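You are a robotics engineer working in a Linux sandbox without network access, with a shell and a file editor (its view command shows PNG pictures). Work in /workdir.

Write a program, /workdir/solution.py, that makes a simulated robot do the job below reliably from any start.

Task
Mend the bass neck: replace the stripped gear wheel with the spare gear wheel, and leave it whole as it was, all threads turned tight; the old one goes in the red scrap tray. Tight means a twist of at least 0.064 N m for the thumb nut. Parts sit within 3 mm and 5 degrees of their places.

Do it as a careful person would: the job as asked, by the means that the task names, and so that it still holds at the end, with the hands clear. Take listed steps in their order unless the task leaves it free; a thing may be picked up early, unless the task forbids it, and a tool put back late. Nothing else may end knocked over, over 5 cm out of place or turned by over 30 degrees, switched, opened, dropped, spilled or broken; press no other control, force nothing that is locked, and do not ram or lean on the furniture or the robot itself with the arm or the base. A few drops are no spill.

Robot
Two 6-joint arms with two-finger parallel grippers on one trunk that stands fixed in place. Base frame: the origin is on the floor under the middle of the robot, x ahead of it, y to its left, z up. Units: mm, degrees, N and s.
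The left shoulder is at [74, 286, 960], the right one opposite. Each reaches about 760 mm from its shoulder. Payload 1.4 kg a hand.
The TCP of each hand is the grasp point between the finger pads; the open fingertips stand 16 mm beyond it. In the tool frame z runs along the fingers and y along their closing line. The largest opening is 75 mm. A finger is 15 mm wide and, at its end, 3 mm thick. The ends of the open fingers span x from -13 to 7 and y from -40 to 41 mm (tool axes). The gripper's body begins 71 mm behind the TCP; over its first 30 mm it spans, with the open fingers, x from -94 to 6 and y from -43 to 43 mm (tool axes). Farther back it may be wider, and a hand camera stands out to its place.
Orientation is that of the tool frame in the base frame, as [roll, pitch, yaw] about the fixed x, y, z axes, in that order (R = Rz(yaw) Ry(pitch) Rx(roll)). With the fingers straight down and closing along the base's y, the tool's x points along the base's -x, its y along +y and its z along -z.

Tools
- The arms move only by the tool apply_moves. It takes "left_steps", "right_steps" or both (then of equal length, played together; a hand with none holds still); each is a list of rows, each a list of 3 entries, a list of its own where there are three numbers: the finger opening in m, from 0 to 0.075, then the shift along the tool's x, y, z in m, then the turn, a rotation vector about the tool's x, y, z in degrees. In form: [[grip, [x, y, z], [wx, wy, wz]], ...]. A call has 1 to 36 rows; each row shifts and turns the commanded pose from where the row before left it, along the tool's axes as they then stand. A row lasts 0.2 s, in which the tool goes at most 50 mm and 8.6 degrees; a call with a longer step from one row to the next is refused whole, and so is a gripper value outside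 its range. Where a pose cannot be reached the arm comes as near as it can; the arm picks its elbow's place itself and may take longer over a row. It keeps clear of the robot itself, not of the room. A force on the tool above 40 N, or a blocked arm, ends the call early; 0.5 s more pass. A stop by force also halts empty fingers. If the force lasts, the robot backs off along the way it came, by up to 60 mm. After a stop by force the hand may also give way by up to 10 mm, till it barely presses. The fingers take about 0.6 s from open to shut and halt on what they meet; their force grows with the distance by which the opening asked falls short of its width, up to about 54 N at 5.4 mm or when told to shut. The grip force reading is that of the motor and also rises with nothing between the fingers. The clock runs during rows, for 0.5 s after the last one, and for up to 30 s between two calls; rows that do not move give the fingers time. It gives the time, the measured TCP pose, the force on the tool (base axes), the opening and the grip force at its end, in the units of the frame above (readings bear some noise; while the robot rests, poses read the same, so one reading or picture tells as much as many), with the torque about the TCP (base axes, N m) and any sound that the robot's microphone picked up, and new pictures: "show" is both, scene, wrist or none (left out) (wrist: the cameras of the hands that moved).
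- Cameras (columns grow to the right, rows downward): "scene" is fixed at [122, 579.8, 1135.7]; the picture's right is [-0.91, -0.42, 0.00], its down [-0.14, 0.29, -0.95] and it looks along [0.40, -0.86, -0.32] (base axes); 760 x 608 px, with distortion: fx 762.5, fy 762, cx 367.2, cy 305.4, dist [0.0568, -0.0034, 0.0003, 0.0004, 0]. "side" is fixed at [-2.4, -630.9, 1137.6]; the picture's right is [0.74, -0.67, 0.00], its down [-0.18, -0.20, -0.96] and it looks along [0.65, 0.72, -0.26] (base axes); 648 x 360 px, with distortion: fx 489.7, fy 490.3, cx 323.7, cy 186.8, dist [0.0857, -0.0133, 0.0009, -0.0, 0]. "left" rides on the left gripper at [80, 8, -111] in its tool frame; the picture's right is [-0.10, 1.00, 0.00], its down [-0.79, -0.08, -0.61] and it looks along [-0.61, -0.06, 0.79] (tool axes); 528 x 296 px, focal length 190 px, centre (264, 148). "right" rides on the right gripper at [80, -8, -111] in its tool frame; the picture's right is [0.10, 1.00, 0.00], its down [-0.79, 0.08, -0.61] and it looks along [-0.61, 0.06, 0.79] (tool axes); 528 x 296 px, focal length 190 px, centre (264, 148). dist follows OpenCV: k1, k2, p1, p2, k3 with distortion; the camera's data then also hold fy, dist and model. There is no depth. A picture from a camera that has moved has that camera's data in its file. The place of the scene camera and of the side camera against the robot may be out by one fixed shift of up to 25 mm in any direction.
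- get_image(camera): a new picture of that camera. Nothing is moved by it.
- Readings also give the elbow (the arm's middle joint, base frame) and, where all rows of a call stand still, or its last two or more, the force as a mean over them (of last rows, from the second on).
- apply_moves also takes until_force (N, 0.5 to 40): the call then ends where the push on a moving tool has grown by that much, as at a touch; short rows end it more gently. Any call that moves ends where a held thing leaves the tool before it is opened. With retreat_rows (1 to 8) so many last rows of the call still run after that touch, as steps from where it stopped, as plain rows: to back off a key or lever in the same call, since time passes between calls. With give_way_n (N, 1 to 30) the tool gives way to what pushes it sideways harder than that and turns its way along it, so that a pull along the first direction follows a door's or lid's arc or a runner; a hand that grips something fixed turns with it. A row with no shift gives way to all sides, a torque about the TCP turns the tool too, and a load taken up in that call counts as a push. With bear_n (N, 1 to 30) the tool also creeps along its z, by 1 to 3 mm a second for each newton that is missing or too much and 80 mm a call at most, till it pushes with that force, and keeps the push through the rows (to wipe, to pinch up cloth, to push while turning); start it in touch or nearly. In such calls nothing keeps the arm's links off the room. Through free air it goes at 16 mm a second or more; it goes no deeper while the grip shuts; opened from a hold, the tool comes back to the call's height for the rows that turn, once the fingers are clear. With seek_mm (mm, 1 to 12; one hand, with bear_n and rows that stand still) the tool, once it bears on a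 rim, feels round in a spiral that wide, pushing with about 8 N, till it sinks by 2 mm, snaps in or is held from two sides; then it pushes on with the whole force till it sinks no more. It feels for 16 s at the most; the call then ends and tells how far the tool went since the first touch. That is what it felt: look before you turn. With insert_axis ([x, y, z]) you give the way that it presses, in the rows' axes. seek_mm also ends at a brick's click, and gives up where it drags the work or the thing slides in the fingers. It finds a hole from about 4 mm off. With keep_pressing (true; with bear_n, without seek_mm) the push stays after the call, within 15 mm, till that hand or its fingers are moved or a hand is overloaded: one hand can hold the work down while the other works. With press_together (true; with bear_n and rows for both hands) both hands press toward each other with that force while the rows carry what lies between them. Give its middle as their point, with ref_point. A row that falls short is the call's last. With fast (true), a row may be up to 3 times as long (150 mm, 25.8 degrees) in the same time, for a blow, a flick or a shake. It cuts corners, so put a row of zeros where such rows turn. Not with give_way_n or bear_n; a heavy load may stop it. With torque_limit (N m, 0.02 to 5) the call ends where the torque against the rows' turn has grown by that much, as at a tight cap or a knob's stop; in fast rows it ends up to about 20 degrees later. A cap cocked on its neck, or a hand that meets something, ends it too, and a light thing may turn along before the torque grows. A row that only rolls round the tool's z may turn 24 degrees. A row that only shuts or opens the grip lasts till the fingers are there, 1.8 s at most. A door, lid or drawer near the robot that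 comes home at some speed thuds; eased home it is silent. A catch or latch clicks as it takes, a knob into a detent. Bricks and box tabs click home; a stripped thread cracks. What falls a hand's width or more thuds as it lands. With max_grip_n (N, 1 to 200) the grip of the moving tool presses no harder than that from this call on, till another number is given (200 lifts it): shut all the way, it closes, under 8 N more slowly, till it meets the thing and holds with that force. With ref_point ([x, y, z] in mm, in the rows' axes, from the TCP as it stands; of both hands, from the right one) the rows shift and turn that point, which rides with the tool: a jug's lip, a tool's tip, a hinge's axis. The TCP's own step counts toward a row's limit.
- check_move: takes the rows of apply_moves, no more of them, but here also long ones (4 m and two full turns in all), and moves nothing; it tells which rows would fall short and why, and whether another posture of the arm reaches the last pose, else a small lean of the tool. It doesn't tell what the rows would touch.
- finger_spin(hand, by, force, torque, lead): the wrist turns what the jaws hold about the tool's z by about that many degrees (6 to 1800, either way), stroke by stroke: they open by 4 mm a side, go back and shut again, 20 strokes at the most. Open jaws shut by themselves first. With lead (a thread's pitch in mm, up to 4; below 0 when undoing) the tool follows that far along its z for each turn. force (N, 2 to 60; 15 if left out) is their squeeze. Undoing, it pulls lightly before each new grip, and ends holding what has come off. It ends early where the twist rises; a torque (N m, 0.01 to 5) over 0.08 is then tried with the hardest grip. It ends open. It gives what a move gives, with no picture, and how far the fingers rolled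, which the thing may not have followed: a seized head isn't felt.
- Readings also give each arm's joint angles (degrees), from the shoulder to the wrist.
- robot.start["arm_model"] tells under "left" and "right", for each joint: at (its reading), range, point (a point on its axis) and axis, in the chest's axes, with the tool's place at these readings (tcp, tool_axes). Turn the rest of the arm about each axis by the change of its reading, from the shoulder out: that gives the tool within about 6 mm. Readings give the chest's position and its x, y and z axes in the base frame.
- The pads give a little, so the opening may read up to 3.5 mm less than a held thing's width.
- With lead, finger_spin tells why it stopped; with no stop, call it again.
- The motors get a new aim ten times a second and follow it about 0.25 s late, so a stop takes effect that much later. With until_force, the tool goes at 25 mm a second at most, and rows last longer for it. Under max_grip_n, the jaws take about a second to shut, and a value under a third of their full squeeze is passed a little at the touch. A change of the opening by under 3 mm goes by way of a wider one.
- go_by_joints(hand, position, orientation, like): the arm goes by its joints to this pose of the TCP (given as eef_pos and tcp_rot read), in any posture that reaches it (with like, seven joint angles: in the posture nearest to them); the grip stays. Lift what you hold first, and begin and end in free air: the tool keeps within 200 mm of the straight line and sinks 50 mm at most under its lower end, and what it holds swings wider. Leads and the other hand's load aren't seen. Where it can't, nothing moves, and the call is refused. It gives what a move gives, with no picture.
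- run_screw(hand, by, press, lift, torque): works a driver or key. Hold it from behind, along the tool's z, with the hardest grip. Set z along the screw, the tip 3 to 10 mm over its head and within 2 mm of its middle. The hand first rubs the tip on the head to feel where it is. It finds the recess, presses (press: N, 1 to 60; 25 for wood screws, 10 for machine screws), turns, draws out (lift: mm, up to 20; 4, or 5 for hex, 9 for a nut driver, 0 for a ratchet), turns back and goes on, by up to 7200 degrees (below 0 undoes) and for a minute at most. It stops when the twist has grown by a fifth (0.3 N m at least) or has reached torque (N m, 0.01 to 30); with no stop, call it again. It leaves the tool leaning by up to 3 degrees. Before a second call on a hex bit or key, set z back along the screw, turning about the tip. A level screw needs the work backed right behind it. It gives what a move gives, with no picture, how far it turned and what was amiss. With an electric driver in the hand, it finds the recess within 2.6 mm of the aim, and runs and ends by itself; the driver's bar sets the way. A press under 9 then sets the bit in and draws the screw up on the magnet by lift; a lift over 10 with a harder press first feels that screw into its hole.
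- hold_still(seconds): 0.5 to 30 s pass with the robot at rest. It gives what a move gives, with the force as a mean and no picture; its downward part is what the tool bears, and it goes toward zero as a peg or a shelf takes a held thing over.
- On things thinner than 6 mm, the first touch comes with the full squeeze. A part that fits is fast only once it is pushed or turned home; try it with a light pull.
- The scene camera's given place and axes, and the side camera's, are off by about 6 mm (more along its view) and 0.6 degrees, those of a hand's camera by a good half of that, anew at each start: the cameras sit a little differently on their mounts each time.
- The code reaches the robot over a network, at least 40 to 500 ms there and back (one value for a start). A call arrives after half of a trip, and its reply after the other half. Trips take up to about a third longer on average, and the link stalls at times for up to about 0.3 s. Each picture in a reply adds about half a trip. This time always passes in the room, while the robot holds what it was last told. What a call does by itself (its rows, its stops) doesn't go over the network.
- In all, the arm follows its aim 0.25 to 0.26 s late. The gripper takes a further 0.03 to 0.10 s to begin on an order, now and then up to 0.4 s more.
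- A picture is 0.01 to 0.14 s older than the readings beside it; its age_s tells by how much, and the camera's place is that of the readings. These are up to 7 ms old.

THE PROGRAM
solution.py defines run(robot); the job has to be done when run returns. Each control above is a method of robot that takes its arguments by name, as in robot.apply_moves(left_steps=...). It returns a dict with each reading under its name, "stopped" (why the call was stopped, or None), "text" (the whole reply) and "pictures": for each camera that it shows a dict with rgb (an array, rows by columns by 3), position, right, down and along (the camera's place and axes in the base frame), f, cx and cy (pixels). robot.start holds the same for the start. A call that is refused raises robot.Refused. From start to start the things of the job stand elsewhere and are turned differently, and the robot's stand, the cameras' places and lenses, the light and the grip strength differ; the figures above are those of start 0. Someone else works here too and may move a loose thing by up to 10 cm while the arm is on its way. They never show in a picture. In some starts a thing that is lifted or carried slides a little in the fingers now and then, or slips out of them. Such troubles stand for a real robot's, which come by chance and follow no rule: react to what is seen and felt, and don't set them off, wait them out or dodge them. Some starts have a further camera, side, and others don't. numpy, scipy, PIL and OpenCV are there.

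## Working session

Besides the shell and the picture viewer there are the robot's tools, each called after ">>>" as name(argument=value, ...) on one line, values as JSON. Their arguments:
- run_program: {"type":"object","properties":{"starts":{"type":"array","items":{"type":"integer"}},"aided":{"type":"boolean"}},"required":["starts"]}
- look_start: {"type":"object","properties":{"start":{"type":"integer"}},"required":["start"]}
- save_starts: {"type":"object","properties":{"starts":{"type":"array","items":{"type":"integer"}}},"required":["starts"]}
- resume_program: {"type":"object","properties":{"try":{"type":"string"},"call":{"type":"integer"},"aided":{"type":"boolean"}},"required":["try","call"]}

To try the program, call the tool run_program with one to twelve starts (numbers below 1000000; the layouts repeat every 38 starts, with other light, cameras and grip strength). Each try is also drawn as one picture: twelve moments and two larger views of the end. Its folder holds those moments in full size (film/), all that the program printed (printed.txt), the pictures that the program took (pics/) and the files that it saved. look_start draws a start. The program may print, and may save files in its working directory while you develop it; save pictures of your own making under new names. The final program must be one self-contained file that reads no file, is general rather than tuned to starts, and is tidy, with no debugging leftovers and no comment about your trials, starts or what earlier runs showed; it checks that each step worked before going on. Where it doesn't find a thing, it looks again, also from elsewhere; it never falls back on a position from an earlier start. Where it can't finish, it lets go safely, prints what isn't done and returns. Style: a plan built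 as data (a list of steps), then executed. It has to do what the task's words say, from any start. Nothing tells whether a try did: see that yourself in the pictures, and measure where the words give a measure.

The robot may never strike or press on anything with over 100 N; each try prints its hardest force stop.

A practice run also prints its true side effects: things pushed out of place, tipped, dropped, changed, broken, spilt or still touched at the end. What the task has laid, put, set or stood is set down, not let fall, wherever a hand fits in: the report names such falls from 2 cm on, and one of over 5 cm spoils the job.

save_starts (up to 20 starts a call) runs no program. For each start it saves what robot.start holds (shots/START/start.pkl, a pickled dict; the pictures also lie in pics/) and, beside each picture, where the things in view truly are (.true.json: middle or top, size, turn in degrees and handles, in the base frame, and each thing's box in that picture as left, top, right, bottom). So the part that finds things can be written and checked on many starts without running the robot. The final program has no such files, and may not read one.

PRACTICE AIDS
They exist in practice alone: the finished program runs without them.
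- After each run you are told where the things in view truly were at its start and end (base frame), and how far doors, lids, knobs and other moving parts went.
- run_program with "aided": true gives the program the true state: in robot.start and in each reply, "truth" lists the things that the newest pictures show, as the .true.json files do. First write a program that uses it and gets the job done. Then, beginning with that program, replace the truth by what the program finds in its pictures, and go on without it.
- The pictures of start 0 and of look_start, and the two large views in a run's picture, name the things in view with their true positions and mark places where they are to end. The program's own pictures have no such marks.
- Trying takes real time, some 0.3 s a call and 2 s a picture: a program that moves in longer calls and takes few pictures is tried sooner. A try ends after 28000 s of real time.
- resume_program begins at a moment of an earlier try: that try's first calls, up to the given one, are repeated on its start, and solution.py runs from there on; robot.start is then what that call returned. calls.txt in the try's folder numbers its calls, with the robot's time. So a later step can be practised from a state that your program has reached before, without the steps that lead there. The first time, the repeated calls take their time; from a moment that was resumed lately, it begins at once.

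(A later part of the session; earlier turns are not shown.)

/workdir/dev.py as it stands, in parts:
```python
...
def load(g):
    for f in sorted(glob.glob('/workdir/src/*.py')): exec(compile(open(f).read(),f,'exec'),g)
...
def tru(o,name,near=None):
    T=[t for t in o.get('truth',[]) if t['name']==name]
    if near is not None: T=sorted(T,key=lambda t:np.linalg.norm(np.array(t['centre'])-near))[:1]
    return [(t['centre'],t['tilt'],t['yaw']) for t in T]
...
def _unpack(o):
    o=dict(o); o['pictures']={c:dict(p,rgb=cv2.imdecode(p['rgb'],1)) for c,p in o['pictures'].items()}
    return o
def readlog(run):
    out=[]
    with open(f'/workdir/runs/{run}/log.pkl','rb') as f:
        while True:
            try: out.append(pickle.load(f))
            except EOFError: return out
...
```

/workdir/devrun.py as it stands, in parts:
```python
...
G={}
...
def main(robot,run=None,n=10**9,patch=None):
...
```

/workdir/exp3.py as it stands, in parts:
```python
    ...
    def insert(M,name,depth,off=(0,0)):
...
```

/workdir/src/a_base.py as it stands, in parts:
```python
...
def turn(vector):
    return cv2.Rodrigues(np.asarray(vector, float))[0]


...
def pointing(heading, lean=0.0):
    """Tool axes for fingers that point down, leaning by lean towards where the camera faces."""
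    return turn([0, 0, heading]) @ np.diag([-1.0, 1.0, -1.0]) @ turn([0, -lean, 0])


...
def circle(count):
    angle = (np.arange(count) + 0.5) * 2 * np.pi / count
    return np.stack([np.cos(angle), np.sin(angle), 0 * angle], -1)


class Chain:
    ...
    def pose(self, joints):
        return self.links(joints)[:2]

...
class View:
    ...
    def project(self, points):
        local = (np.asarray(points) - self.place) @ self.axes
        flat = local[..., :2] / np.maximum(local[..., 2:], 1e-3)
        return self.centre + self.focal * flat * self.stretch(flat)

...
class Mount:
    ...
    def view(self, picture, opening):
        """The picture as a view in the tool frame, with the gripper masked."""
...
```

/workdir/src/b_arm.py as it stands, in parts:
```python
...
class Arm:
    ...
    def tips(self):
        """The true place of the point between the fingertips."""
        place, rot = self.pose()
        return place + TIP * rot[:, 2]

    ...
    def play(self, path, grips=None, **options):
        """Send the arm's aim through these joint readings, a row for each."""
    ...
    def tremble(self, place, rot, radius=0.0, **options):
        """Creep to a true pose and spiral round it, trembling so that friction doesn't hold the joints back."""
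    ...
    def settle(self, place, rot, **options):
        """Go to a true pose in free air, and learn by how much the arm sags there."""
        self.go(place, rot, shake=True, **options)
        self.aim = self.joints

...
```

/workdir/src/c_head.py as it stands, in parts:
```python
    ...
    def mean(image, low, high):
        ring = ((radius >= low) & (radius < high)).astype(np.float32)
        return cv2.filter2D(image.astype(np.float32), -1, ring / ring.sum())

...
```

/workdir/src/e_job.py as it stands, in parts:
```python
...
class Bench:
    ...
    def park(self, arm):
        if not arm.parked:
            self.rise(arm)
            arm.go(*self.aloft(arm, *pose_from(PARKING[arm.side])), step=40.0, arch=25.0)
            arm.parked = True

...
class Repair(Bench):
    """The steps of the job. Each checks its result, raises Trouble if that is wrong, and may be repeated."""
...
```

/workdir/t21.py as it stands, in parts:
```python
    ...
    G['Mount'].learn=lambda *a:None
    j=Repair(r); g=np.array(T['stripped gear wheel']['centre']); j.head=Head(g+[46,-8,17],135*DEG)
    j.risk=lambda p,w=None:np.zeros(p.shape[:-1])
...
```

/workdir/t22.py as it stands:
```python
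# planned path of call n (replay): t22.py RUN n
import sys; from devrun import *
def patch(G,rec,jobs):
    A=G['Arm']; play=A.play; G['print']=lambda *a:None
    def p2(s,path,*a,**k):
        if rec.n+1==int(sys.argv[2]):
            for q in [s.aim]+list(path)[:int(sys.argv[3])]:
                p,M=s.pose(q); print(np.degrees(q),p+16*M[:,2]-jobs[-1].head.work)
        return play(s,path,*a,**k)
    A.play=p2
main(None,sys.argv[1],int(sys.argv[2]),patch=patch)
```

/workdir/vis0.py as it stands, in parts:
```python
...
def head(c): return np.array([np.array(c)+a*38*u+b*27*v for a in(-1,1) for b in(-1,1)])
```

View /workdir/tmp/m.png

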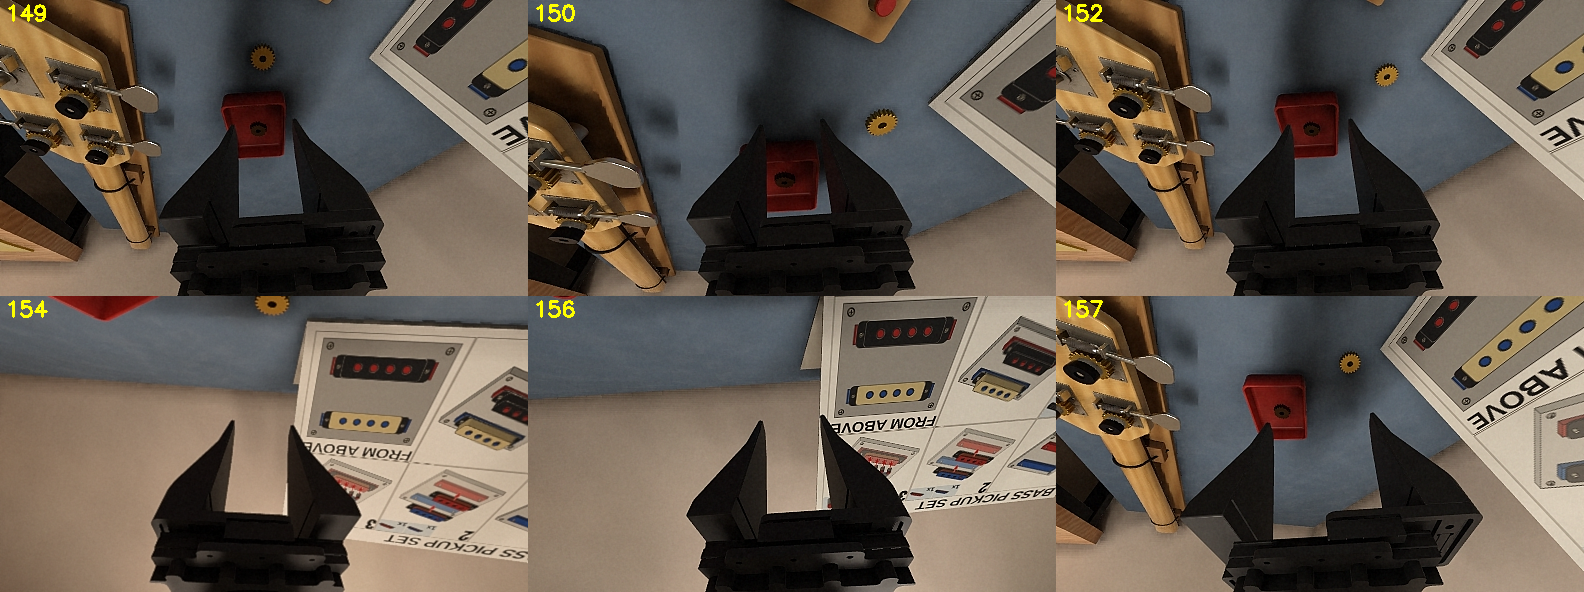

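```bash
cd /workdir; cat > t24.py <<'EOF'
# estimate vs truth of held parts and of the tray, in the true frame (replay): t24.py RUN
import sys; from devrun import *
def patch(G,rec,jobs):
    B=G['Bench']; tr=B.travel; G['print']=lambda *a:None; turn=G['turn']; DEG=G['DEG']; S={}
    T0=rec.start['truth']
    def to_true(s,p):
        if 'g' not in S:
            for e in rec.old:
                g=[t for t in e[2].get('truth',[]) if t['name']=='stripped gear wheel']
                if g: S['g']=np.array(g[0]['centre'])+[0,0,17]; break
            S['dh']=(135*DEG-s.head.heading+np.pi/2)%np.pi-np.pi/2; print('frame',s.head.work-S['g'],'dh %.1f'%(S['dh']/DEG))
        return turn([0,0,S['dh']])@(p-s.head.work)+S['g']
    sight=G['Head'].sight
    def sight2(h,arm):
        s=jobs[-1]; c=lambda:to_true(s,arm.pose()[0]+arm.pose()[1]@(arm.load.bottom+4*arm.load.axes[:,2]))
        on=arm.load and arm.load.part.radius>10 and h.stripped is not None
        if on: a=c()
        k=sight(h,arm)
        if on:
            t=[t for t in rec.truth if t['name']==arm.load.part.name]
            if t and np.hypot(*(a-S['g'])[:2])>150: print(rec.n,arm.side[0],'true',t[0]['centre'],'err',a-t[0]['centre'],'nuts',k,'>',c()-t[0]['centre'],'tilt est %.0f true %d'%(np.arccos((arm.pose()[1]@arm.load.axes)[2,2])/DEG,t[0]['tilt']),'elbow %.0f'%(arm.joints[2]/DEG),'off',arm.error[:6]/DEG,arm.error[12:])
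        return k
    G['Head'].sight=sight2
    lt=B.locate_tray
    def lt2(s,arms):
        v=lt(s,arms); t=[t for t in rec.truth if 'tray' in t['name']]
        print(rec.n,'  tray err',to_true(s,s.tray.floor)-t[0]['top']); return v
    B.locate_tray=lt2
    R=G['Repair']; po=R.put_on
    def stop(*a): raise EndOfLog
    G['PLAN'][6]=('x',stop)
main(None,sys.argv[1],patch=patch)
EOF
for p in "97 83" "104 81" "89 107" "108 85"; do for r in $p; do python3 t24.py 023_start$r > tmp/o$r.txt 2>&1 & done; wait; for r in $p; do echo == $r; cat tmp/o$r.txt; done; done
```

```text
== 97
frame [-0.44 -2.71 -3.70] dh 3.2
146 l true [605.0, 110.0, 845.0] err [28.53 3.05 34.92] nuts 0 > [28.53 3.05 34.92] tilt est 20 true 14 elbow 22 off [1.82 2.41 -1.04 4.18 0.59 -1.74] [26.56 15.41 0.74]
146   tray err [63.97 -29.97 0.00]
153   tray err [2.41 15.30 0.00]
end of log 153
== 83
frame [-4.25 -1.86 -4.84] dh 3.7
147 r true [301.0, 29.0, 846.0] err [-0.21 0.63 2.07] nuts 3 > [0.46 0.55 1.40] tilt est 0 true 0 elbow 71 off [-3.03 -0.17 -0.47 -0.33 1.66 -1.66] [-19.61 25.04 -8.57]
160 l true [606.0, 104.0, 874.0] err [0.86 0.88 -0.06] nuts 1 > [-0.46 -0.33 -0.04] tilt est 9 true 10 elbow 27 off [4.23 0.33 -0.90 -2.28 1.94 0.61] [8.46 23.07 -5.47]
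160   tray err [9.83 -3.08 0.00]
161 l true [282.0, 17.0, 851.0] err [-1.30 -0.50 0.84] nuts 2 > [-0.95 4.05 1.00] tilt est 0 true 0 elbow 113 off [4.02 -0.11 -0.01 -2.59 2.02 0.68] [9.32 23.45 -4.06]
167   tray err [7.24 0.37 0.00]
174 l true [607.0, 103.0, 868.0] err [2.90 1.31 2.54] nuts 1 > [0.96 1.32 0.59] tilt est 9 true 9 elbow 22 off [4.09 -0.30 0.53 -2.63 1.92 0.65] [8.83 23.25 -3.42]
174   tray err [6.59 -0.74 0.00]
175 l true [722.0, 67.0, 861.0] err [-0.35 2.16 0.50] nuts 0 > [-0.35 2.16 0.50] tilt est 39 true 39 elbow 36 off [4.09 -0.30 0.53 -2.63 1.92 0.65] [8.83 23.25 -3.42]
181   tray err [5.17 -0.31 0.00]
end of log 181
== 104
frame [5.84 9.10 5.87] dh 0.0
132 r true [270.0, 4.0, 847.0] err [-1.12 3.79 0.44] nuts 3 > [-0.79 0.70 0.30] tilt est 0 true 0 elbow 89 off [0.58 -0.00 -0.76 4.68 1.90 -0.14] [19.96 9.34 1.73]
144   tray err [3.15 -2.07 0.00]
150   tray err [3.01 -1.97 0.00]
156   tray err [3.06 -2.14 0.00]
165 l true [583.0, 27.0, 871.0] err [0.08 2.77 0.66] nuts 3 > [-0.77 0.97 -0.62] tilt est 9 true 9 elbow 35 off [0.62 0.35 -0.52 0.19 3.23 -6.51] [3.71 1.74 5.18]
165   tray err [3.00 -1.78 0.00]
166 l true [634.0, 5.0, 850.0] err [0.14 0.24 -0.52] nuts 0 > [0.14 0.24 -0.52] tilt est 34 true 34 elbow 70 off [0.62 0.35 -0.52 0.19 3.23 -6.51] [3.71 1.74 5.18]
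172   tray err [2.83 -2.07 0.00]
end of log 172
== 81
frame [-14.50 -7.76 -14.04] dh -6.2
132 r true [350.0, 43.0, 845.0] err [3.51 4.61 4.33] nuts 2 > [0.39 0.96 1.11] tilt est 3 true 3 elbow 45 off [5.09 0.35 -0.71 -3.78 -1.46 5.04] [-12.82 -52.99 -15.57]
145 l true [601.0, 74.0, 878.0] err [1.22 -3.06 -1.31] nuts 2 > [1.77 -0.97 -1.23] tilt est 9 true 9 elbow 34 off [-5.54 0.69 -1.13 0.69 0.23 2.65] [-54.80 -43.52 -15.09]
145   tray err [3.55 -1.40 0.00]
146 l true [686.0, 26.0, 844.0] err [-0.39 -2.68 1.42] nuts 0 > [-0.39 -2.68 1.42] tilt est 34 true 34 elbow 23 off [-5.54 0.69 -1.13 0.69 0.23 2.65] [-54.80 -43.52 -15.09]
152   tray err [3.67 -1.06 0.00]
end of log 152
== 89
frame [2.40 10.83 -12.06] dh -7.2
134 r true [316.0, -12.0, 846.0] err [1.46 2.96 1.31] nuts 1 > [1.05 1.82 0.93] tilt est 1 true 1 elbow 81 off [6.87 -0.39 0.58 -0.82 1.67 6.87] [27.86 -33.61 -13.53]
149 l true [598.0, 62.0, 877.0] err [-3.41 -0.10 1.12] nuts 2 > [-2.87 3.15 0.25] tilt est 9 true 9 elbow 41 off [-6.21 1.03 -1.69 0.81 0.65 -3.97] [-43.20 -33.55 -11.91]
149   tray err [6.00 -1.84 0.00]
150 l true [702.0, 5.0, 846.0] err [-2.94 0.50 -0.07] nuts 0 > [-2.94 0.50 -0.07] tilt est 33 true 33 elbow 31 off [-6.21 1.03 -1.69 0.81 0.65 -3.97] [-43.20 -33.55 -11.91]
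156   tray err [3.20 -1.70 0.00]
end of log 156
== 107
frame [-1.43 1.58 -7.24] dh 2.1
136 r true [273.0, -22.0, 846.0] err [-0.38 -0.67 0.83] nuts 2 > [-1.02 -1.09 0.50] tilt est 1 true 1 elbow 92 off [-1.43 -0.31 0.31 -0.50 1.96 0.08] [-9.30 16.91 -8.86]
149 l true [553.0, 118.0, 874.0] err [4.31 1.75 0.59] nuts 3 > [-0.60 1.10 0.52] tilt est 14 true 14 elbow 23 off [1.03 1.73 -2.29 3.79 -1.21 0.26] [15.64 15.49 -7.52]
149   tray err [6.15 -0.25 0.00]
150 l true [624.0, 102.0, 853.0] err [-3.19 4.34 -0.85] nuts 0 > [-3.19 4.34 -0.85] tilt est 33 true 33 elbow 40 off [1.03 1.73 -2.29 3.79 -1.21 0.26] [15.64 15.49 -7.52]
156   tray err [3.99 -0.18 0.00]
end of log 156
== 108
frame [-0.62 -3.04 4.68] dh 0.0
141 l true [515.0, 43.0, 874.0] err [1.38 -0.50 -0.64] nuts 3 > [1.18 0.54 -0.97] tilt est 14 true 14 elbow 25 off [0.04 -0.14 0.78 -0.70 1.07 0.50] [-1.72 -3.67 4.55]
141   tray err [3.83 -2.18 0.00]
142 l true [630.0, 40.0, 853.0] err [1.91 0.44 0.09] nuts 0 > [1.91 0.44 0.09] tilt est 35 true 35 elbow 20 off [0.04 -0.14 0.78 -0.70 1.07 0.50] [-1.72 -3.67 4.55]
148   tray err [3.13 -0.71 0.00]
end of log 148
== 85
frame [0.15 -8.27 -8.81] dh -0.6
129 r true [263.0, 63.0, 846.0] err [-0.05 1.54 0.94] nuts 1 > [0.04 1.17 0.93] tilt est 0 true 1 elbow 71 off [0.35 -0.11 -0.70 -1.56 -0.70 0.31] [-8.40 -13.03 -11.55]
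148 l true [524.0, 98.0, 872.0] err [0.55 -0.83 -0.24] nuts 3 > [0.34 -0.50 -0.34] tilt est 14 true 14 elbow 36 off [-0.85 0.32 -0.03 -1.96 -1.58 -0.15] [-11.31 -7.02 -6.94]
148   tray err [4.09 -2.10 0.00]
149 l true [614.0, 57.0, 849.0] err [1.64 -1.01 1.56] nuts 0 > [1.64 -1.01 1.56] tilt est 35 true 35 elbow 35 off [-0.85 0.32 -0.03 -1.96 -1.58 -0.15] [-11.31 -7.02 -6.94]
155   tray err [2.98 -1.81 0.00]
end of log 155
```

```bash
cd /workdir; python3 t22.py 023_start97 146 28 | tail -19; python3 - <<'EOF'
from dev import *
from dev import _unpack
L=readlog('023_start97')
for n in (145,146,147,153,158):
    o=L[n][2]; print(n,o['clock'],[ (k,p.get('age_s')) for k,p in o['pictures'].items()],o['left_joint angles'],o['left_elbow'],o['left_torque'])
o=_unpack(L[0][2]); print(list(o['pictures']))
cv2.imwrite('tmp/m.png',o['pictures']['scene']['rgb'][...,::-1])
EOF
ls runs/023_start97/film; grep -n "" runs/023_start97/calls.txt | sed -n '145,148p;157,160p' | cut -c1-200
```

```text
[25.88 44.42 58.07 48.40 85.49 -13.55] [150.37 132.70 70.51]
[24.04 48.26 51.23 49.78 86.01 -10.44] [173.80 139.43 72.12]
[22.33 53.04 42.52 52.10 86.60 -7.23] [197.22 146.21 73.73]
[20.75 58.69 34.38 52.99 87.29 -3.92] [220.63 153.03 64.67]
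[19.29 68.15 19.18 57.14 88.08 -0.53] [244.03 159.88 52.00]
[19.69 69.15 20.08 56.54 88.32 -0.03] [240.74 157.07 37.54]
[18.92 67.23 18.36 57.69 87.86 -0.99] [246.73 162.62 65.30]
[19.62 68.98 19.94 56.64 88.28 -0.11] [241.30 157.52 39.91]
[18.98 67.39 18.50 57.60 87.90 -0.91] [246.27 162.12 62.93]
[19.56 68.82 19.79 56.74 88.24 -0.19] [241.86 157.97 42.27]
[19.05 67.56 18.65 57.50 87.94 -0.82] [245.80 161.63 60.55]
[19.49 68.66 19.64 56.84 88.20 -0.27] [242.40 158.43 44.64]
[19.12 67.72 18.80 57.40 87.98 -0.74] [245.33 161.14 58.18]
[19.42 68.49 19.49 56.94 88.16 -0.36] [242.94 158.89 47.00]
[19.18 67.88 18.95 57.30 88.02 -0.66] [244.84 160.65 55.82]
[19.36 68.33 19.35 57.03 88.12 -0.44] [243.46 159.36 49.37]
[19.25 68.05 19.09 57.20 88.06 -0.58] [244.34 160.17 53.45]
[19.29 68.15 19.18 57.14 88.08 -0.53] [244.03 159.88 52.00]
end of log 147
145 553.5 [] [52.2, 27.4, 0.0, 94.8, 45.0, 82.9, -37.2] [146.9, 188.1, 1193.9] [-0.01, -0.05, -0.01]
146 559.9 [('left', 0.046)] [19.4, 66.0, 0.0, 22.5, 55.9, 88.1, -0.5] [306.0, 212.9, 1067.3] [-0.01, -0.07, -0.05]
147 570.8 [('left', 0.014)] [54.2, 25.9, 0.0, 98.7, 44.5, 83.4, -16.9] [139.1, 190.1, 1198.0] [-0.01, 0.02, -0.01]
153 590.2 [('left', 0.023)] [25.5, 56.7, 0.0, 41.5, 46.0, 90.7, 4.2] [277.0, 195.8, 1104.9] [0.0, -0.03, -0.03]
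158 619.3 [('left', 0.019)] [22.7, 69.3, 0.0, 29.5, 67.7, 89.4, 0.1] [306.1, 197.0, 1053.0] [-0.02, -0.09, -0.04]
['scene', 'right', 'left', 'side']
00_0s.png
01_51s.png
02_84s.png
03_134s.png
04_200s.png
05_288s.png
06_360s.png
07_515s.png
08_721s.png
09_947s.png
10_1058s.png
11_1184s.png
145:145 553.5 s apply_moves
146:146 559.9 s apply_moves
147:147 570.8 s apply_moves
148:148 575.8 s apply_moves
157:157 613.4 s apply_moves
158:158 619.3 s apply_moves
159:159 621.8 s apply_moves
160:160 629.3 s apply_moves
```

View /workdir/runs/023_start97/film.png

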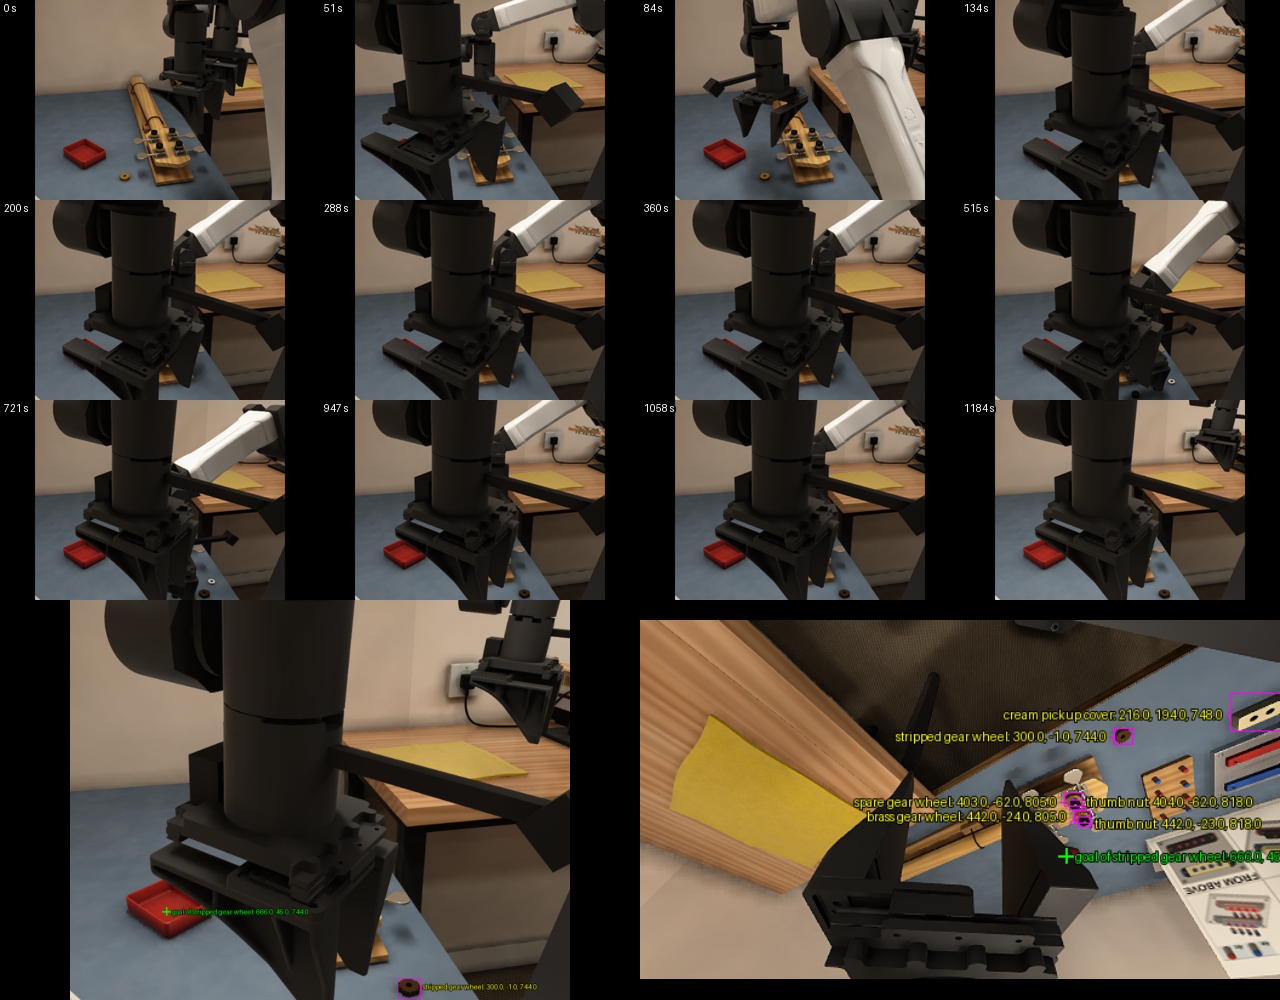

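```bash
cd /workdir; cat > t25.py <<'EOF'
# per sighting of one arm: nuts seen, estimate, and the reprojection of the true things
import sys; from devrun import *
import json
def patch(G,rec,jobs):
    G['print']=lambda *a:None; turn=G['turn']; DEG=G['DEG']; S={}
    def to_work(s,p):
        if 'g' not in S:
            g=[t for e in rec.old for t in e[2].get('truth',[]) if t['name']=='stripped gear wheel']
            S['g']=np.array(g[0]['centre'])+[0,0,17]; S['dh']=(135*DEG-s.head.heading+np.pi/2)%np.pi-np.pi/2
        return turn([0,0,-S['dh']])@(p-S['g'])+s.head.work
    sight=G['Head'].sight
    def sight2(h,arm):
        s=jobs[-1]; a=arm.tips(); k=sight(h,arm)
        if arm.side==sys.argv[2] and rec.n>=int(sys.argv[3]):
            print(rec.n,'nuts',k,'moved',arm.tips()-a,'q',np.round(arm.joints/DEG).astype(int),'off',arm.error[:6]/DEG,arm.error[12:])
            if str(rec.n) in sys.argv[5:]:
                v=arm.view(); im=cv2.resize(v.picture['rgb'],None,fx=1.5,fy=1.5).copy()
                for t in rec.truth:
                    p=v.project(to_work(s,np.array(t.get('centre',t.get('top')))))*1.5; cv2.circle(im,tuple(np.clip(p,-999,1999).astype(int).tolist()),4,(0,255,0),1)
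                S.setdefault('ims',[]).append(im); cv2.imwrite('/workdir/tmp/m.png',np.hstack(S['ims'])[...,::-1])
        return k
    G['Head'].sight=sight2
main(None,sys.argv[1],int(sys.argv[4]),patch=patch)
EOF
python3 t25.py 023_start97 left 0 166 146 153
```

```text
12 nuts 0 moved [0.00 0.00 0.00] q [ 54  55  45  80  90 -50] off [0.00 0.00 0.00 0.00 0.00 0.00] [0.00 0.00 0.00]
13 nuts 4 moved [-0.12 16.04 -13.62] q [44 62 34 70 90  0] off [-0.21 1.01 1.88 2.55 0.11 -3.71] [11.56 -2.12 4.02]
14 nuts 4 moved [5.46 -2.24 -0.34] q [35 59 35 78 90 54] off [1.55 1.23 1.19 2.64 0.51 -1.91] [22.53 9.43 2.88]
15 nuts 3 moved [4.74 -3.26 2.13] q [ 30  35  70  73  90 -61] off [1.60 3.34 -3.07 4.79 0.55 -1.62] [20.16 11.28 1.46]
140 nuts 3 moved [0.90 10.80 -3.82] q [ 51  26  97  44  83 -38] off [1.82 2.41 -1.04 4.18 0.59 -1.74] [26.56 15.41 0.74]
146 nuts 0 moved [0.00 0.00 0.00] q [19 66 22 56 88 -1] off [1.82 2.41 -1.04 4.18 0.59 -1.74] [26.56 15.41 0.74]
147 nuts 2 moved [0.87 3.22 -0.35] q [ 54  26  99  44  83 -17] off [1.64 2.31 -0.81 4.28 0.65 -1.77] [27.03 15.86 0.76]
153 nuts 0 moved [0.00 0.00 0.00] q [25 57 41 46 91  4] off [1.64 2.31 -0.81 4.28 0.65 -1.77] [27.03 15.86 0.76]
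154 nuts 0 moved [0.00 0.00 0.00] q [27 60 37 72 89 56] off [1.64 2.31 -0.81 4.28 0.65 -1.77] [27.03 15.86 0.76]
157 nuts 0 moved [0.00 0.00 0.00] q [27 61 36 73 89 46] off [1.64 2.31 -0.81 4.28 0.65 -1.77] [27.03 15.86 0.76]
160 nuts 2 moved [-2.57 -8.39 4.95] q [ 21  62  29  74  89 -19] off [2.46 1.10 -1.18 5.40 0.63 -1.37] [29.47 15.34 -6.52]
163 nuts 2 moved [1.72 -6.84 0.92] q [18 58 43 70 89  9] off [3.06 0.74 -2.00 6.27 0.59 -0.33] [33.04 16.90 -12.38]
end of log 167
```

View /workdir/tmp/m.png

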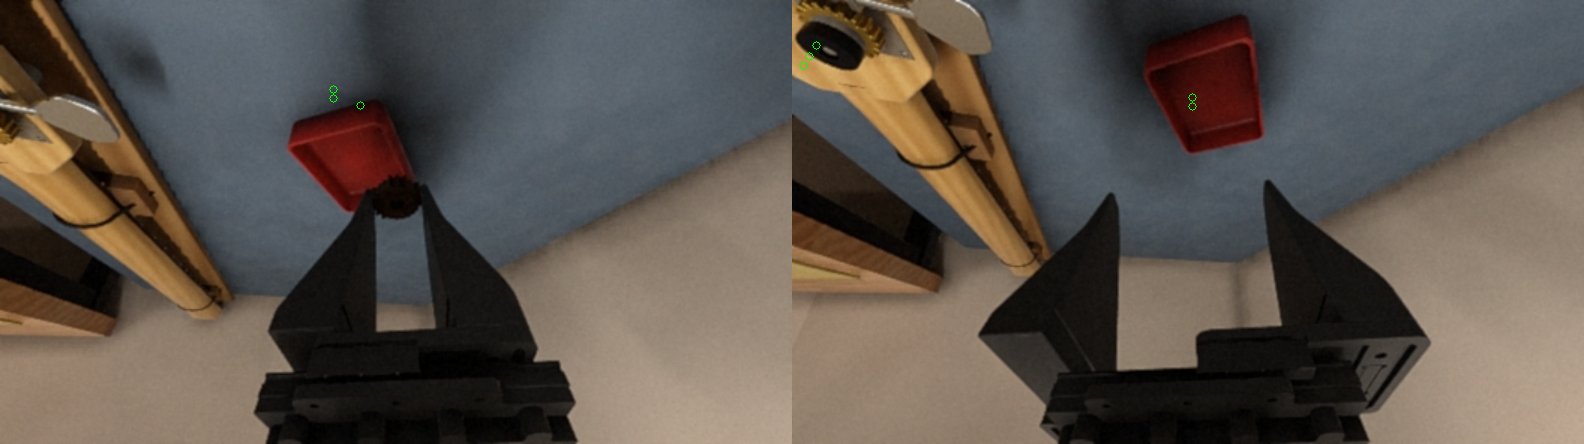

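```bash
cd /workdir; cat > t26.py <<'EOF'
from dev import *
import sys
from scipy.spatial.transform import Rotation
for run in sys.argv[1:]:
    L=readlog(run); print(run)
    for n,(name,kw,o) in enumerate(L):
        for side in o.get('pictures',{}):
            if side not in('left','right') or not 22<o[side+'_opening']<26.5: continue
            R=Rotation.from_euler('xyz',o[side+'_tcp_rot'],degrees=True).as_matrix(); p=np.array(o[side+'_eef_pos'])+12*R[:,2]
            T=[t for t in o.get('truth',[]) if t['name'] in('stripped gear wheel','spare gear wheel') and np.linalg.norm(np.array(t['centre'])-p)<90]
            q=np.array(o[side+'_joint angles'])[[0,1,3,4,5,6]]
            if T and (side=='left' or q[2]<50): print(' ',n,side[0],'q',q.round().astype(int),'true-read',(T[0]['centre']-p).round().astype(int),'F',o[side+'_contact_force'])
EOF
python3 t26.py 023_start{97,83,108,107,81}
```

```text
023_start97Traceback (most recent call last):
  File "/workdir/t26.py", line 8, in <module>
    if side not in('left','right') or not 22<o[side+'_opening']<26.5: continue
                                             ~^^^^^^^^^^^^^^^^^
KeyError: 'left_opening'
```

```bash
cd /workdir; sed -i "s/if side not in('left','right') or not/if side not in('left','right') or name!='apply_moves' or not/" t26.py; python3 t26.py 023_start{97,83,108,107,81}
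```

```text
023_start97
  146 l q [19 66 22 56 88  0] true-read [-34  19 -58] F [-13.1, 4.9, -3.3]
  147 l q [ 54  26  99  44  83 -17] true-read [ 8 22 -8] F [0.7, -1.1, -0.6]
  172 l q [ 42  25 101  50  90  28] true-read [ 2 19 -4] F [0.2, 0.5, -0.8]
023_start83
  160 l q [19 66 27 60 89  2] true-read [-4 -3  2] F [0.4, -0.3, -0.1]
  161 l q [ 50  17 113  34  84 -12] true-read [-2 -7  0] F [-3.4, 4.6, -0.9]
  174 l q [19 69 22 62 89  2] true-read [-6 -3  2] F [4.0, -1.8, -0.4]
  175 l q [20 71 37 16 95  4] true-read [-7 -3  7] F [3.2, -0.8, 0.2]
023_start108
  141 l q [29 65 25 76 90  4] true-read [-1  1 -2] F [1.5, -0.9, 0.0]
  142 l q [25 74 17 54 92  4] true-read [-2  1 -3] F [1.5, -0.5, -1.2]
  178 l q [54 33 87 50 92 13] true-read [-2  3 -6] F [1.0, -1.5, 0.1]
023_start107
  149 l q [21 66 23 74 92  2] true-read [-9  9 -8] F [-7.6, 2.9, 0.2]
  150 l q [ 23  61  40  47 110  36] true-read [ -3   6 -11] F [2.8, -0.8, 0.3]
023_start81
  132 r q [48 58 45 78 92 11] true-read [-10   9  -9] F [-0.9, -1.2, -0.4]
  145 l q [22 62 34 55 87 -8] true-read [-4  2 -3] F [-2.5, 0.4, -0.1]
  146 l q [ 18  77  23  32  61 -26] true-read [-3  2 -6] F [5.9, -2.7, -2.2]
```

```bash
cd /workdir; cat > exp8.py <<'EOF'
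import sys; sys.path.insert(0,'/workdir')
from devrun import *
def run(robot):
    class Done(BaseException): pass
    def patch(G,rec,jobs):
        G['print']=lambda *a:None; DEG=G['DEG']; A=G['Arm']; settle=A.settle
        def s2(a,place,rot,**k):
            if rec.n<145: return settle(a,place,rot,**k)
            for e,l in [(55,30),(45,30),(38,30),(33,30),(28,30),(24,30),(21,30),(28,30),(38,30),(38,50),(30,50),(24,50),(30,10),(24,10)]:
                q=np.array([19,77-e/2,e,180-l-5-(77+e/2),88,0])*DEG
                q[1]+={30:0,50:6,10:-6}[l]*DEG; q[3]-={30:0,50:6,10:-6}[l]*DEG
                n=int(np.abs(q-a.aim).max()/(2*DEG))+1
                try: a.play([a.aim+(q-a.aim)*(i+1)/n for i in range(n)]+[q]*3,show='wrist')
                except G['Trouble'] as t: print(t)
                o=a.reply; p,R=a.chain.pose(a.joints); T=tru(o,'stripped gear wheel')
                print(e,l,'q',(a.joints/DEG)[1:4],'true-read',T and (T[0][0]-p-12*R[:,2]).round(),T and T[0][1],'F',o['left_contact_force'])
            raise Done
        A.settle=s2
    try: main(robot,'023_start97',145,patch)
    except Done: pass
EOF
cp exp8.py solution.py
```

```text
(no output)
```

>>> resume_program(try="023_start97", call=145, aided=true)

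```text
start 97: the program ran to its end; ended at 619 s after 14 calls; force stops 3, the hardest at 40 N; side effects: neck gear stripped is still touched; picture: runs/025_start97/film.png
truly, at the start (base frame, mm): brass gear wheel middle [458.0, -114.0, 805.0], turned 135.0 degrees; nylon thrust washer middle [458.0, -114.0, 812.0], turned 135.0 degrees; brass gear wheel middle [496.0, -76.0, 805.0], turned 135.0 degrees; nylon thrust washer middle [496.0, -76.0, 812.0], turned 135.0 degrees; spare gear wheel middle [502.0, 56.0, 744.0], turned -102.0 degrees; nylon thrust washer middle [404.0, -61.0, 812.0], turned 135.0 degrees; brass gear wheel middle [443.0, -23.0, 805.0], turned 135.0 degrees; nylon thrust washer middle [443.0, -23.0, 812.0], turned 135.0 degrees; thumb nut middle [458.0, -114.0, 818.0], turned 135.0 degrees; thumb nut middle [496.0, -76.0, 818.0], turned 135.0 degrees; thumb nut middle [404.0, -61.0, 818.0], turned 135.0 degrees; thumb nut middle [443.0, -23.0, 818.0], turned 135.0 degrees; stripped gear wheel middle [404.0, -61.0, 805.0], turned 135.0 degrees; red scrap tray top [666.0, 45.0, 744.0], turned -9.0 degrees; red pole magnet middle [339.0, 144.0, 752.0], turned -45.0 degrees; blue pole magnet middle [371.0, 113.0, 752.0], turned -45.0 degrees
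truly, at the end (base frame, mm): brass gear wheel middle [458.0, -115.0, 805.0], turned 135.0 degrees; nylon thrust washer middle [458.0, -115.0, 812.0], turned 135.0 degrees; brass gear wheel middle [496.0, -77.0, 805.0], turned 135.0 degrees; nylon thrust washer middle [496.0, -77.0, 812.0], turned 135.0 degrees; spare gear wheel middle [502.0, 56.0, 744.0], turned -102.0 degrees; nylon thrust washer middle [303.0, -53.0, 742.0], turned 154.0 degrees; brass gear wheel middle [442.0, -23.0, 805.0], turned 135.0 degrees; nylon thrust washer middle [442.0, -23.0, 812.0], turned 135.0 degrees; thumb nut middle [458.0, -115.0, 818.0], turned 135.0 degrees; thumb nut middle [496.0, -77.0, 818.0], turned 135.0 degrees; thumb nut middle [357.0, 40.0, 744.0], turned 27.0 degrees; thumb nut middle [442.0, -23.0, 818.0], turned 135.0 degrees; stripped gear wheel middle [554.0, 131.0, 920.0], turned -50.0 degrees; red scrap tray top [666.0, 45.0, 744.0], turned -9.0 degrees; red pole magnet middle [460.0, 202.0, 752.0], turned -45.0 degrees; blue pole magnet middle [430.0, 173.0, 752.0], turned -45.0 degrees
55 30 q [49.66 54.52 41.03] true-read [-2.00 7.00 -15.00] 19 F [-3.1, 1.4, -1.0]
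45 30 q [54.69 44.33 45.98] true-read [-3.00 8.00 -16.00] 20 F [-4.0, 0.9, -1.5]
38 30 q [58.25 37.66 49.29] true-read [-6.00 9.00 -16.00] 19 F [-5.5, 2.0, -2.1]
33 30 q [61.22 30.87 52.62] true-read [-10.00 10.00 -19.00] 20 F [-4.0, 1.6, -1.0]
28 30 q [63.69 30.62 55.19] true-read [-13.00 12.00 -18.00] 15 F [-15.3, 5.2, -7.3]
the left arm stopped: stopped in row 3 (left hand): the force on the tool passed its limit at 40 N (the readings are from after the stop); the commanded pose is now the measured one
24 30 q [65.21 30.77 56.72] true-read [-15.00 13.00 -20.00] 12 F [5.1, -1.3, -0.6]
the left arm stopped: stopped in row 6 (left hand): the force on the tool passed its limit at 40 N (the readings are from after the stop); the commanded pose is now the measured one
21 30 q [65.45 29.86 56.39] true-read [-22.00 13.00 -29.00] 11 F [4.3, -2.0, -1.4]
28 30 q [61.92 28.18 53.90] true-read [-14.00 11.00 -21.00] 21 F [-2.6, 1.1, -0.7]
38 30 q [57.25 37.46 48.88] true-read [-5.00 8.00 -18.00] 21 F [7.6, -2.6, 1.3]
38 50 q [62.80 37.42 23.08] true-read [-2.00 7.00 -25.00] 41 F [3.9, -0.5, 0.7]
30 50 q [65.89 31.17 25.84] true-read [-7.00 9.00 -25.00] 42 F [-9.5, 3.3, -1.6]
the left arm stopped: stopped in row 5 (left hand): the force on the tool passed its limit at 40 N (the readings are from after the stop); the commanded pose is now the measured one
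24 50 q [69.85 29.61 29.04] true-read [-16.00 13.00 -34.00] 35 F [12.9, -3.4, -0.5]
30 10 q [55.97 29.38 75.15] true-read [-9.00 11.00 -13.00] 5 F [0.5, -0.1, -1.4]
24 10 q [56.42 28.91 71.97] true-read [-11.00 11.00 -16.00] 8 F [-17.1, 5.7, -9.5]
```

```bash
cd /workdir; cat > exp9.py <<'EOF'
import sys; sys.path.insert(0,'/workdir')
from dev import *
def run(robot):
    G={}; load(G); globals().update({k:v for k,v in G.items() if k[0]!='_' and k!='run'})
    j=Repair(robot); j.park(j.left); a=j.right; S=Arm.STICKING.copy(); rng=np.random.default_rng(0)
    base=np.array([404,-61,900.]); rot=pointing(40*DEG)
    a.settle(base,rot); a.settle(base,rot)
    D=[np.r_[rng.uniform(-5,5,2),15*(-1)**k] for k in range(12)]
    for name,st,mode in [('orig',S,'s'),('flip',S*[1,1,-1,-1,1,1],'s'),('orig*.7',S*.7,'s'),('flip*.7',S*.7*[1,1,-1,-1,1,1],'s'),('orig',S,'t'),('flip',S*[1,1,-1,-1,1,1],'t'),('orig*.7',S*.7,'t')]:
        Arm.STICKING=S if mode=='t' else st; a.settle(base,rot); a.settle(base,rot); Arm.STICKING=st; E=[]
        for d in D:
            if mode=='s': a.settle(base+d*[1,1,.5],rot)
            else: a.tremble(base+d*[.3,.3,.5],rot)
            E.append(a.pose()[0]-base-d*([1,1,.5] if mode=='s' else [.3,.3,.5]))
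        E=np.array(E); print(mode,name,'rms',np.sqrt((E**2).mean(0)),'down-mean',E[1::2].mean(0),'down-sd',E[1::2].std(0))
EOF
cp exp9.py solution.py
```

```text
(no output)
```

>>> run_program(starts=[83,97,85], aided=true)

```text
start 83: the program ran to its end; ended at 378 s after 101 calls; force stops 0; side effects: none; picture: runs/026_start83/film.png
truly, at the start (base frame, mm): brass gear wheel middle [494.0, -150.0, 805.0], turned 135.0 degrees; nylon thrust washer middle [494.0, -150.0, 812.0], turned 135.0 degrees; brass gear wheel middle [532.0, -112.0, 805.0], turned 135.0 degrees; nylon thrust washer middle [532.0, -112.0, 812.0], turned 135.0 degrees; spare gear wheel middle [316.0, -33.0, 744.0], turned 42.0 degrees; nylon thrust washer middle [440.0, -96.0, 812.0], turned 135.0 degrees; brass gear wheel middle [478.0, -58.0, 805.0], turned 135.0 degrees; nylon thrust washer middle [478.0, -58.0, 812.0], turned 135.0 degrees; thumb nut middle [494.0, -150.0, 818.0], turned 135.0 degrees; thumb nut middle [532.0, -112.0, 818.0], turned 135.0 degrees; thumb nut middle [440.0, -96.0, 818.0], turned 135.0 degrees; thumb nut middle [478.0, -58.0, 818.0], turned 135.0 degrees; stripped gear wheel middle [440.0, -96.0, 805.0], turned 135.0 degrees; red scrap tray top [714.0, 70.0, 744.0], turned -75.0 degrees; red pole magnet middle [375.0, 109.0, 752.0], turned -45.0 degrees; blue pole magnet middle [406.0, 78.0, 752.0], turned -45.0 degrees
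truly, at the end (base frame, mm): brass gear wheel middle [494.0, -150.0, 805.0], turned 135.0 degrees; nylon thrust washer middle [494.0, -150.0, 812.0], turned 135.0 degrees; brass gear wheel middle [532.0, -112.0, 805.0], turned 135.0 degrees; nylon thrust washer middle [532.0, -112.0, 812.0], turned 135.0 degrees; spare gear wheel middle [316.0, -33.0, 744.0], turned 42.0 degrees; nylon thrust washer middle [440.0, -96.0, 812.0], turned 135.0 degrees; brass gear wheel middle [478.0, -58.0, 805.0], turned 135.0 degrees; nylon thrust washer middle [478.0, -58.0, 812.0], turned 135.0 degrees; thumb nut middle [494.0, -150.0, 818.0], turned 135.0 degrees; thumb nut middle [532.0, -112.0, 818.0], turned 135.0 degrees; thumb nut middle [440.0, -96.0, 818.0], turned 135.0 degrees; thumb nut middle [478.0, -58.0, 818.0], turned 135.0 degrees; stripped gear wheel middle [440.0, -96.0, 805.0], turned 135.0 degrees; red scrap tray top [714.0, 70.0, 744.0], turned -75.0 degrees; blue pole magnet middle [406.0, 78.0, 752.0], turned -45.0 degrees; red pole magnet middle [436.0, 107.0, 752.0], turned -45.0 degrees
s orig rms [0.97 1.34 2.36] down-mean [0.38 0.54 1.07] down-sd [0.85 1.19 2.32]
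s flip rms [0.67 0.92 1.09] down-mean [-0.46 0.54 0.23] down-sd [0.50 0.78 1.34]
s orig*.7 rms [1.30 0.85 1.56] down-mean [0.09 0.16 -0.08] down-sd [1.22 0.55 1.37]
s flip*.7 rms [1.07 0.95 2.64] down-mean [-0.41 -0.39 -1.22] down-sd [1.10 0.71 2.11]
t orig rms [1.10 1.00 1.62] down-mean [0.88 -0.90 -1.58] down-sd [0.64 0.62 1.00]
t flip rms [1.43 0.72 0.99] down-mean [1.32 0.54 0.68] down-sd [0.74 0.39 0.52]
t orig*.7 rms [0.76 0.58 1.30] down-mean [-0.72 -0.26 -0.78] down-sd [0.47 0.50 1.11]

start 97: the program ran to its end; ended at 384 s after 101 calls; force stops 0; side effects: none; picture: runs/026_start97/film.png
truly, at the start (base frame, mm): brass gear wheel middle [458.0, -114.0, 805.0], turned 135.0 degrees; nylon thrust washer middle [458.0, -114.0, 812.0], turned 135.0 degrees; brass gear wheel middle [496.0, -76.0, 805.0], turned 135.0 degrees; nylon thrust washer middle [496.0, -76.0, 812.0], turned 135.0 degrees; spare gear wheel middle [502.0, 56.0, 744.0], turned -102.0 degrees; nylon thrust washer middle [404.0, -61.0, 812.0], turned 135.0 degrees; brass gear wheel middle [443.0, -23.0, 805.0], turned 135.0 degrees; nylon thrust washer middle [443.0, -23.0, 812.0], turned 135.0 degrees; thumb nut middle [458.0, -114.0, 818.0], turned 135.0 degrees; thumb nut middle [496.0, -76.0, 818.0], turned 135.0 degrees; thumb nut middle [404.0, -61.0, 818.0], turned 135.0 degrees; thumb nut middle [443.0, -23.0, 818.0], turned 135.0 degrees; stripped gear wheel middle [404.0, -61.0, 805.0], turned 135.0 degrees; red scrap tray top [666.0, 45.0, 744.0], turned -9.0 degrees; red pole magnet middle [339.0, 144.0, 752.0], turned -45.0 degrees; blue pole magnet middle [371.0, 113.0, 752.0], turned -45.0 degrees
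truly, at the end (base frame, mm): brass gear wheel middle [458.0, -114.0, 805.0], turned 135.0 degrees; nylon thrust washer middle [458.0, -114.0, 812.0], turned 135.0 degrees; brass gear wheel middle [496.0, -76.0, 805.0], turned 135.0 degrees; nylon thrust washer middle [496.0, -76.0, 812.0], turned 135.0 degrees; spare gear wheel middle [502.0, 56.0, 744.0], turned -102.0 degrees; nylon thrust washer middle [404.0, -61.0, 812.0], turned 135.0 degrees; brass gear wheel middle [443.0, -23.0, 805.0], turned 135.0 degrees; nylon thrust washer middle [443.0, -23.0, 812.0], turned 135.0 degrees; thumb nut middle [458.0, -114.0, 818.0], turned 135.0 degrees; thumb nut middle [496.0, -76.0, 818.0], turned 135.0 degrees; thumb nut middle [404.0, -61.0, 818.0], turned 135.0 degrees; thumb nut middle [443.0, -23.0, 818.0], turned 135.0 degrees; stripped gear wheel middle [404.0, -61.0, 805.0], turned 135.0 degrees; red scrap tray top [666.0, 45.0, 744.0], turned -9.0 degrees; blue pole magnet middle [371.0, 113.0, 752.0], turned -45.0 degrees; red pole magnet middle [400.0, 143.0, 752.0], turned -45.0 degrees
s orig rms [0.70 0.59 0.87] down-mean [0.06 -0.31 0.12] down-sd [0.77 0.44 0.98]
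s flip rms [0.66 0.68 1.12] down-mean [-0.06 0.08 -0.05] down-sd [0.70 0.78 1.26]
s orig*.7 rms [0.72 0.54 1.73] down-mean [0.18 -0.01 0.33] down-sd [0.52 0.53 1.51]
s flip*.7 rms [0.68 0.47 1.32] down-mean [-0.62 -0.07 0.02] down-sd [0.44 0.42 1.24]
t orig rms [0.98 0.60 1.86] down-mean [-0.73 0.15 -1.08] down-sd [0.78 0.66 1.12]
t flip rms [1.26 0.85 1.61] down-mean [-1.15 -0.65 -0.42] down-sd [0.65 0.70 1.12]
t orig*.7 rms [1.41 0.56 1.32] down-mean [-1.40 -0.43 -0.55] down-sd [0.42 0.49 1.03]

start 85: the program ran to its end; ended at 380 s after 101 calls; force stops 0; side effects: none; picture: runs/026_start85/film.png
truly, at the start (base frame, mm): brass gear wheel middle [458.0, -115.0, 805.0], turned 135.0 degrees; nylon thrust washer middle [458.0, -115.0, 812.0], turned 135.0 degrees; brass gear wheel middle [496.0, -76.0, 805.0], turned 135.0 degrees; nylon thrust washer middle [496.0, -76.0, 812.0], turned 135.0 degrees; spare gear wheel middle [314.0, 33.0, 744.0], turned -135.0 degrees; nylon thrust washer middle [404.0, -61.0, 812.0], turned 135.0 degrees; brass gear wheel middle [443.0, -23.0, 805.0], turned 135.0 degrees; nylon thrust washer middle [443.0, -23.0, 812.0], turned 135.0 degrees; thumb nut middle [458.0, -115.0, 818.0], turned 135.0 degrees; thumb nut middle [496.0, -76.0, 818.0], turned 135.0 degrees; thumb nut middle [404.0, -61.0, 818.0], turned 135.0 degrees; thumb nut middle [443.0, -23.0, 818.0], turned 135.0 degrees; stripped gear wheel middle [404.0, -61.0, 805.0], turned 135.0 degrees; red scrap tray top [612.0, 58.0, 744.0], turned -79.0 degrees; red pole magnet middle [339.0, 144.0, 752.0], turned -45.0 degrees; blue pole magnet middle [371.0, 113.0, 752.0], turned -45.0 degrees
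truly, at the end (base frame, mm): brass gear wheel middle [458.0, -115.0, 805.0], turned 135.0 degrees; nylon thrust washer middle [458.0, -115.0, 812.0], turned 135.0 degrees; brass gear wheel middle [496.0, -76.0, 805.0], turned 135.0 degrees; nylon thrust washer middle [496.0, -76.0, 812.0], turned 135.0 degrees; spare gear wheel middle [314.0, 33.0, 744.0], turned -135.0 degrees; nylon thrust washer middle [404.0, -61.0, 812.0], turned 135.0 degrees; brass gear wheel middle [443.0, -23.0, 805.0], turned 135.0 degrees; nylon thrust washer middle [443.0, -23.0, 812.0], turned 135.0 degrees; thumb nut middle [458.0, -115.0, 818.0], turned 135.0 degrees; thumb nut middle [496.0, -76.0, 818.0], turned 135.0 degrees; thumb nut middle [404.0, -61.0, 818.0], turned 135.0 degrees; thumb nut middle [443.0, -23.0, 818.0], turned 135.0 degrees; stripped gear wheel middle [404.0, -61.0, 805.0], turned 135.0 degrees; red scrap tray top [612.0, 58.0, 744.0], turned -79.0 degrees; blue pole magnet middle [371.0, 113.0, 752.0], turned -45.0 degrees; red pole magnet middle [400.0, 143.0, 752.0], turned -45.0 degrees
s orig rms [0.58 0.49 1.04] down-mean [0.36 -0.22 -0.15] down-sd [0.28 0.35 1.00]
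s flip rms [0.56 0.47 0.78] down-mean [-0.34 -0.21 -0.03] down-sd [0.51 0.23 0.89]
s orig*.7 rms [0.52 0.64 1.42] down-mean [0.09 -0.02 -0.15] down-sd [0.41 0.63 1.60]
s flip*.7 rms [0.60 0.45 1.26] down-mean [-0.14 -0.12 -0.43] down-sd [0.66 0.50 1.15]
t orig rms [0.83 0.71 1.27] down-mean [0.83 -0.71 0.62] down-sd [0.50 0.54 1.58]
t flip rms [0.44 0.48 1.62] down-mean [-0.38 0.17 -1.52] down-sd [0.29 0.42 0.87]
t orig*.7 rms [0.42 0.48 1.05] down-mean [0.27 0.12 -0.17] down-sd [0.33 0.29 0.57]
```

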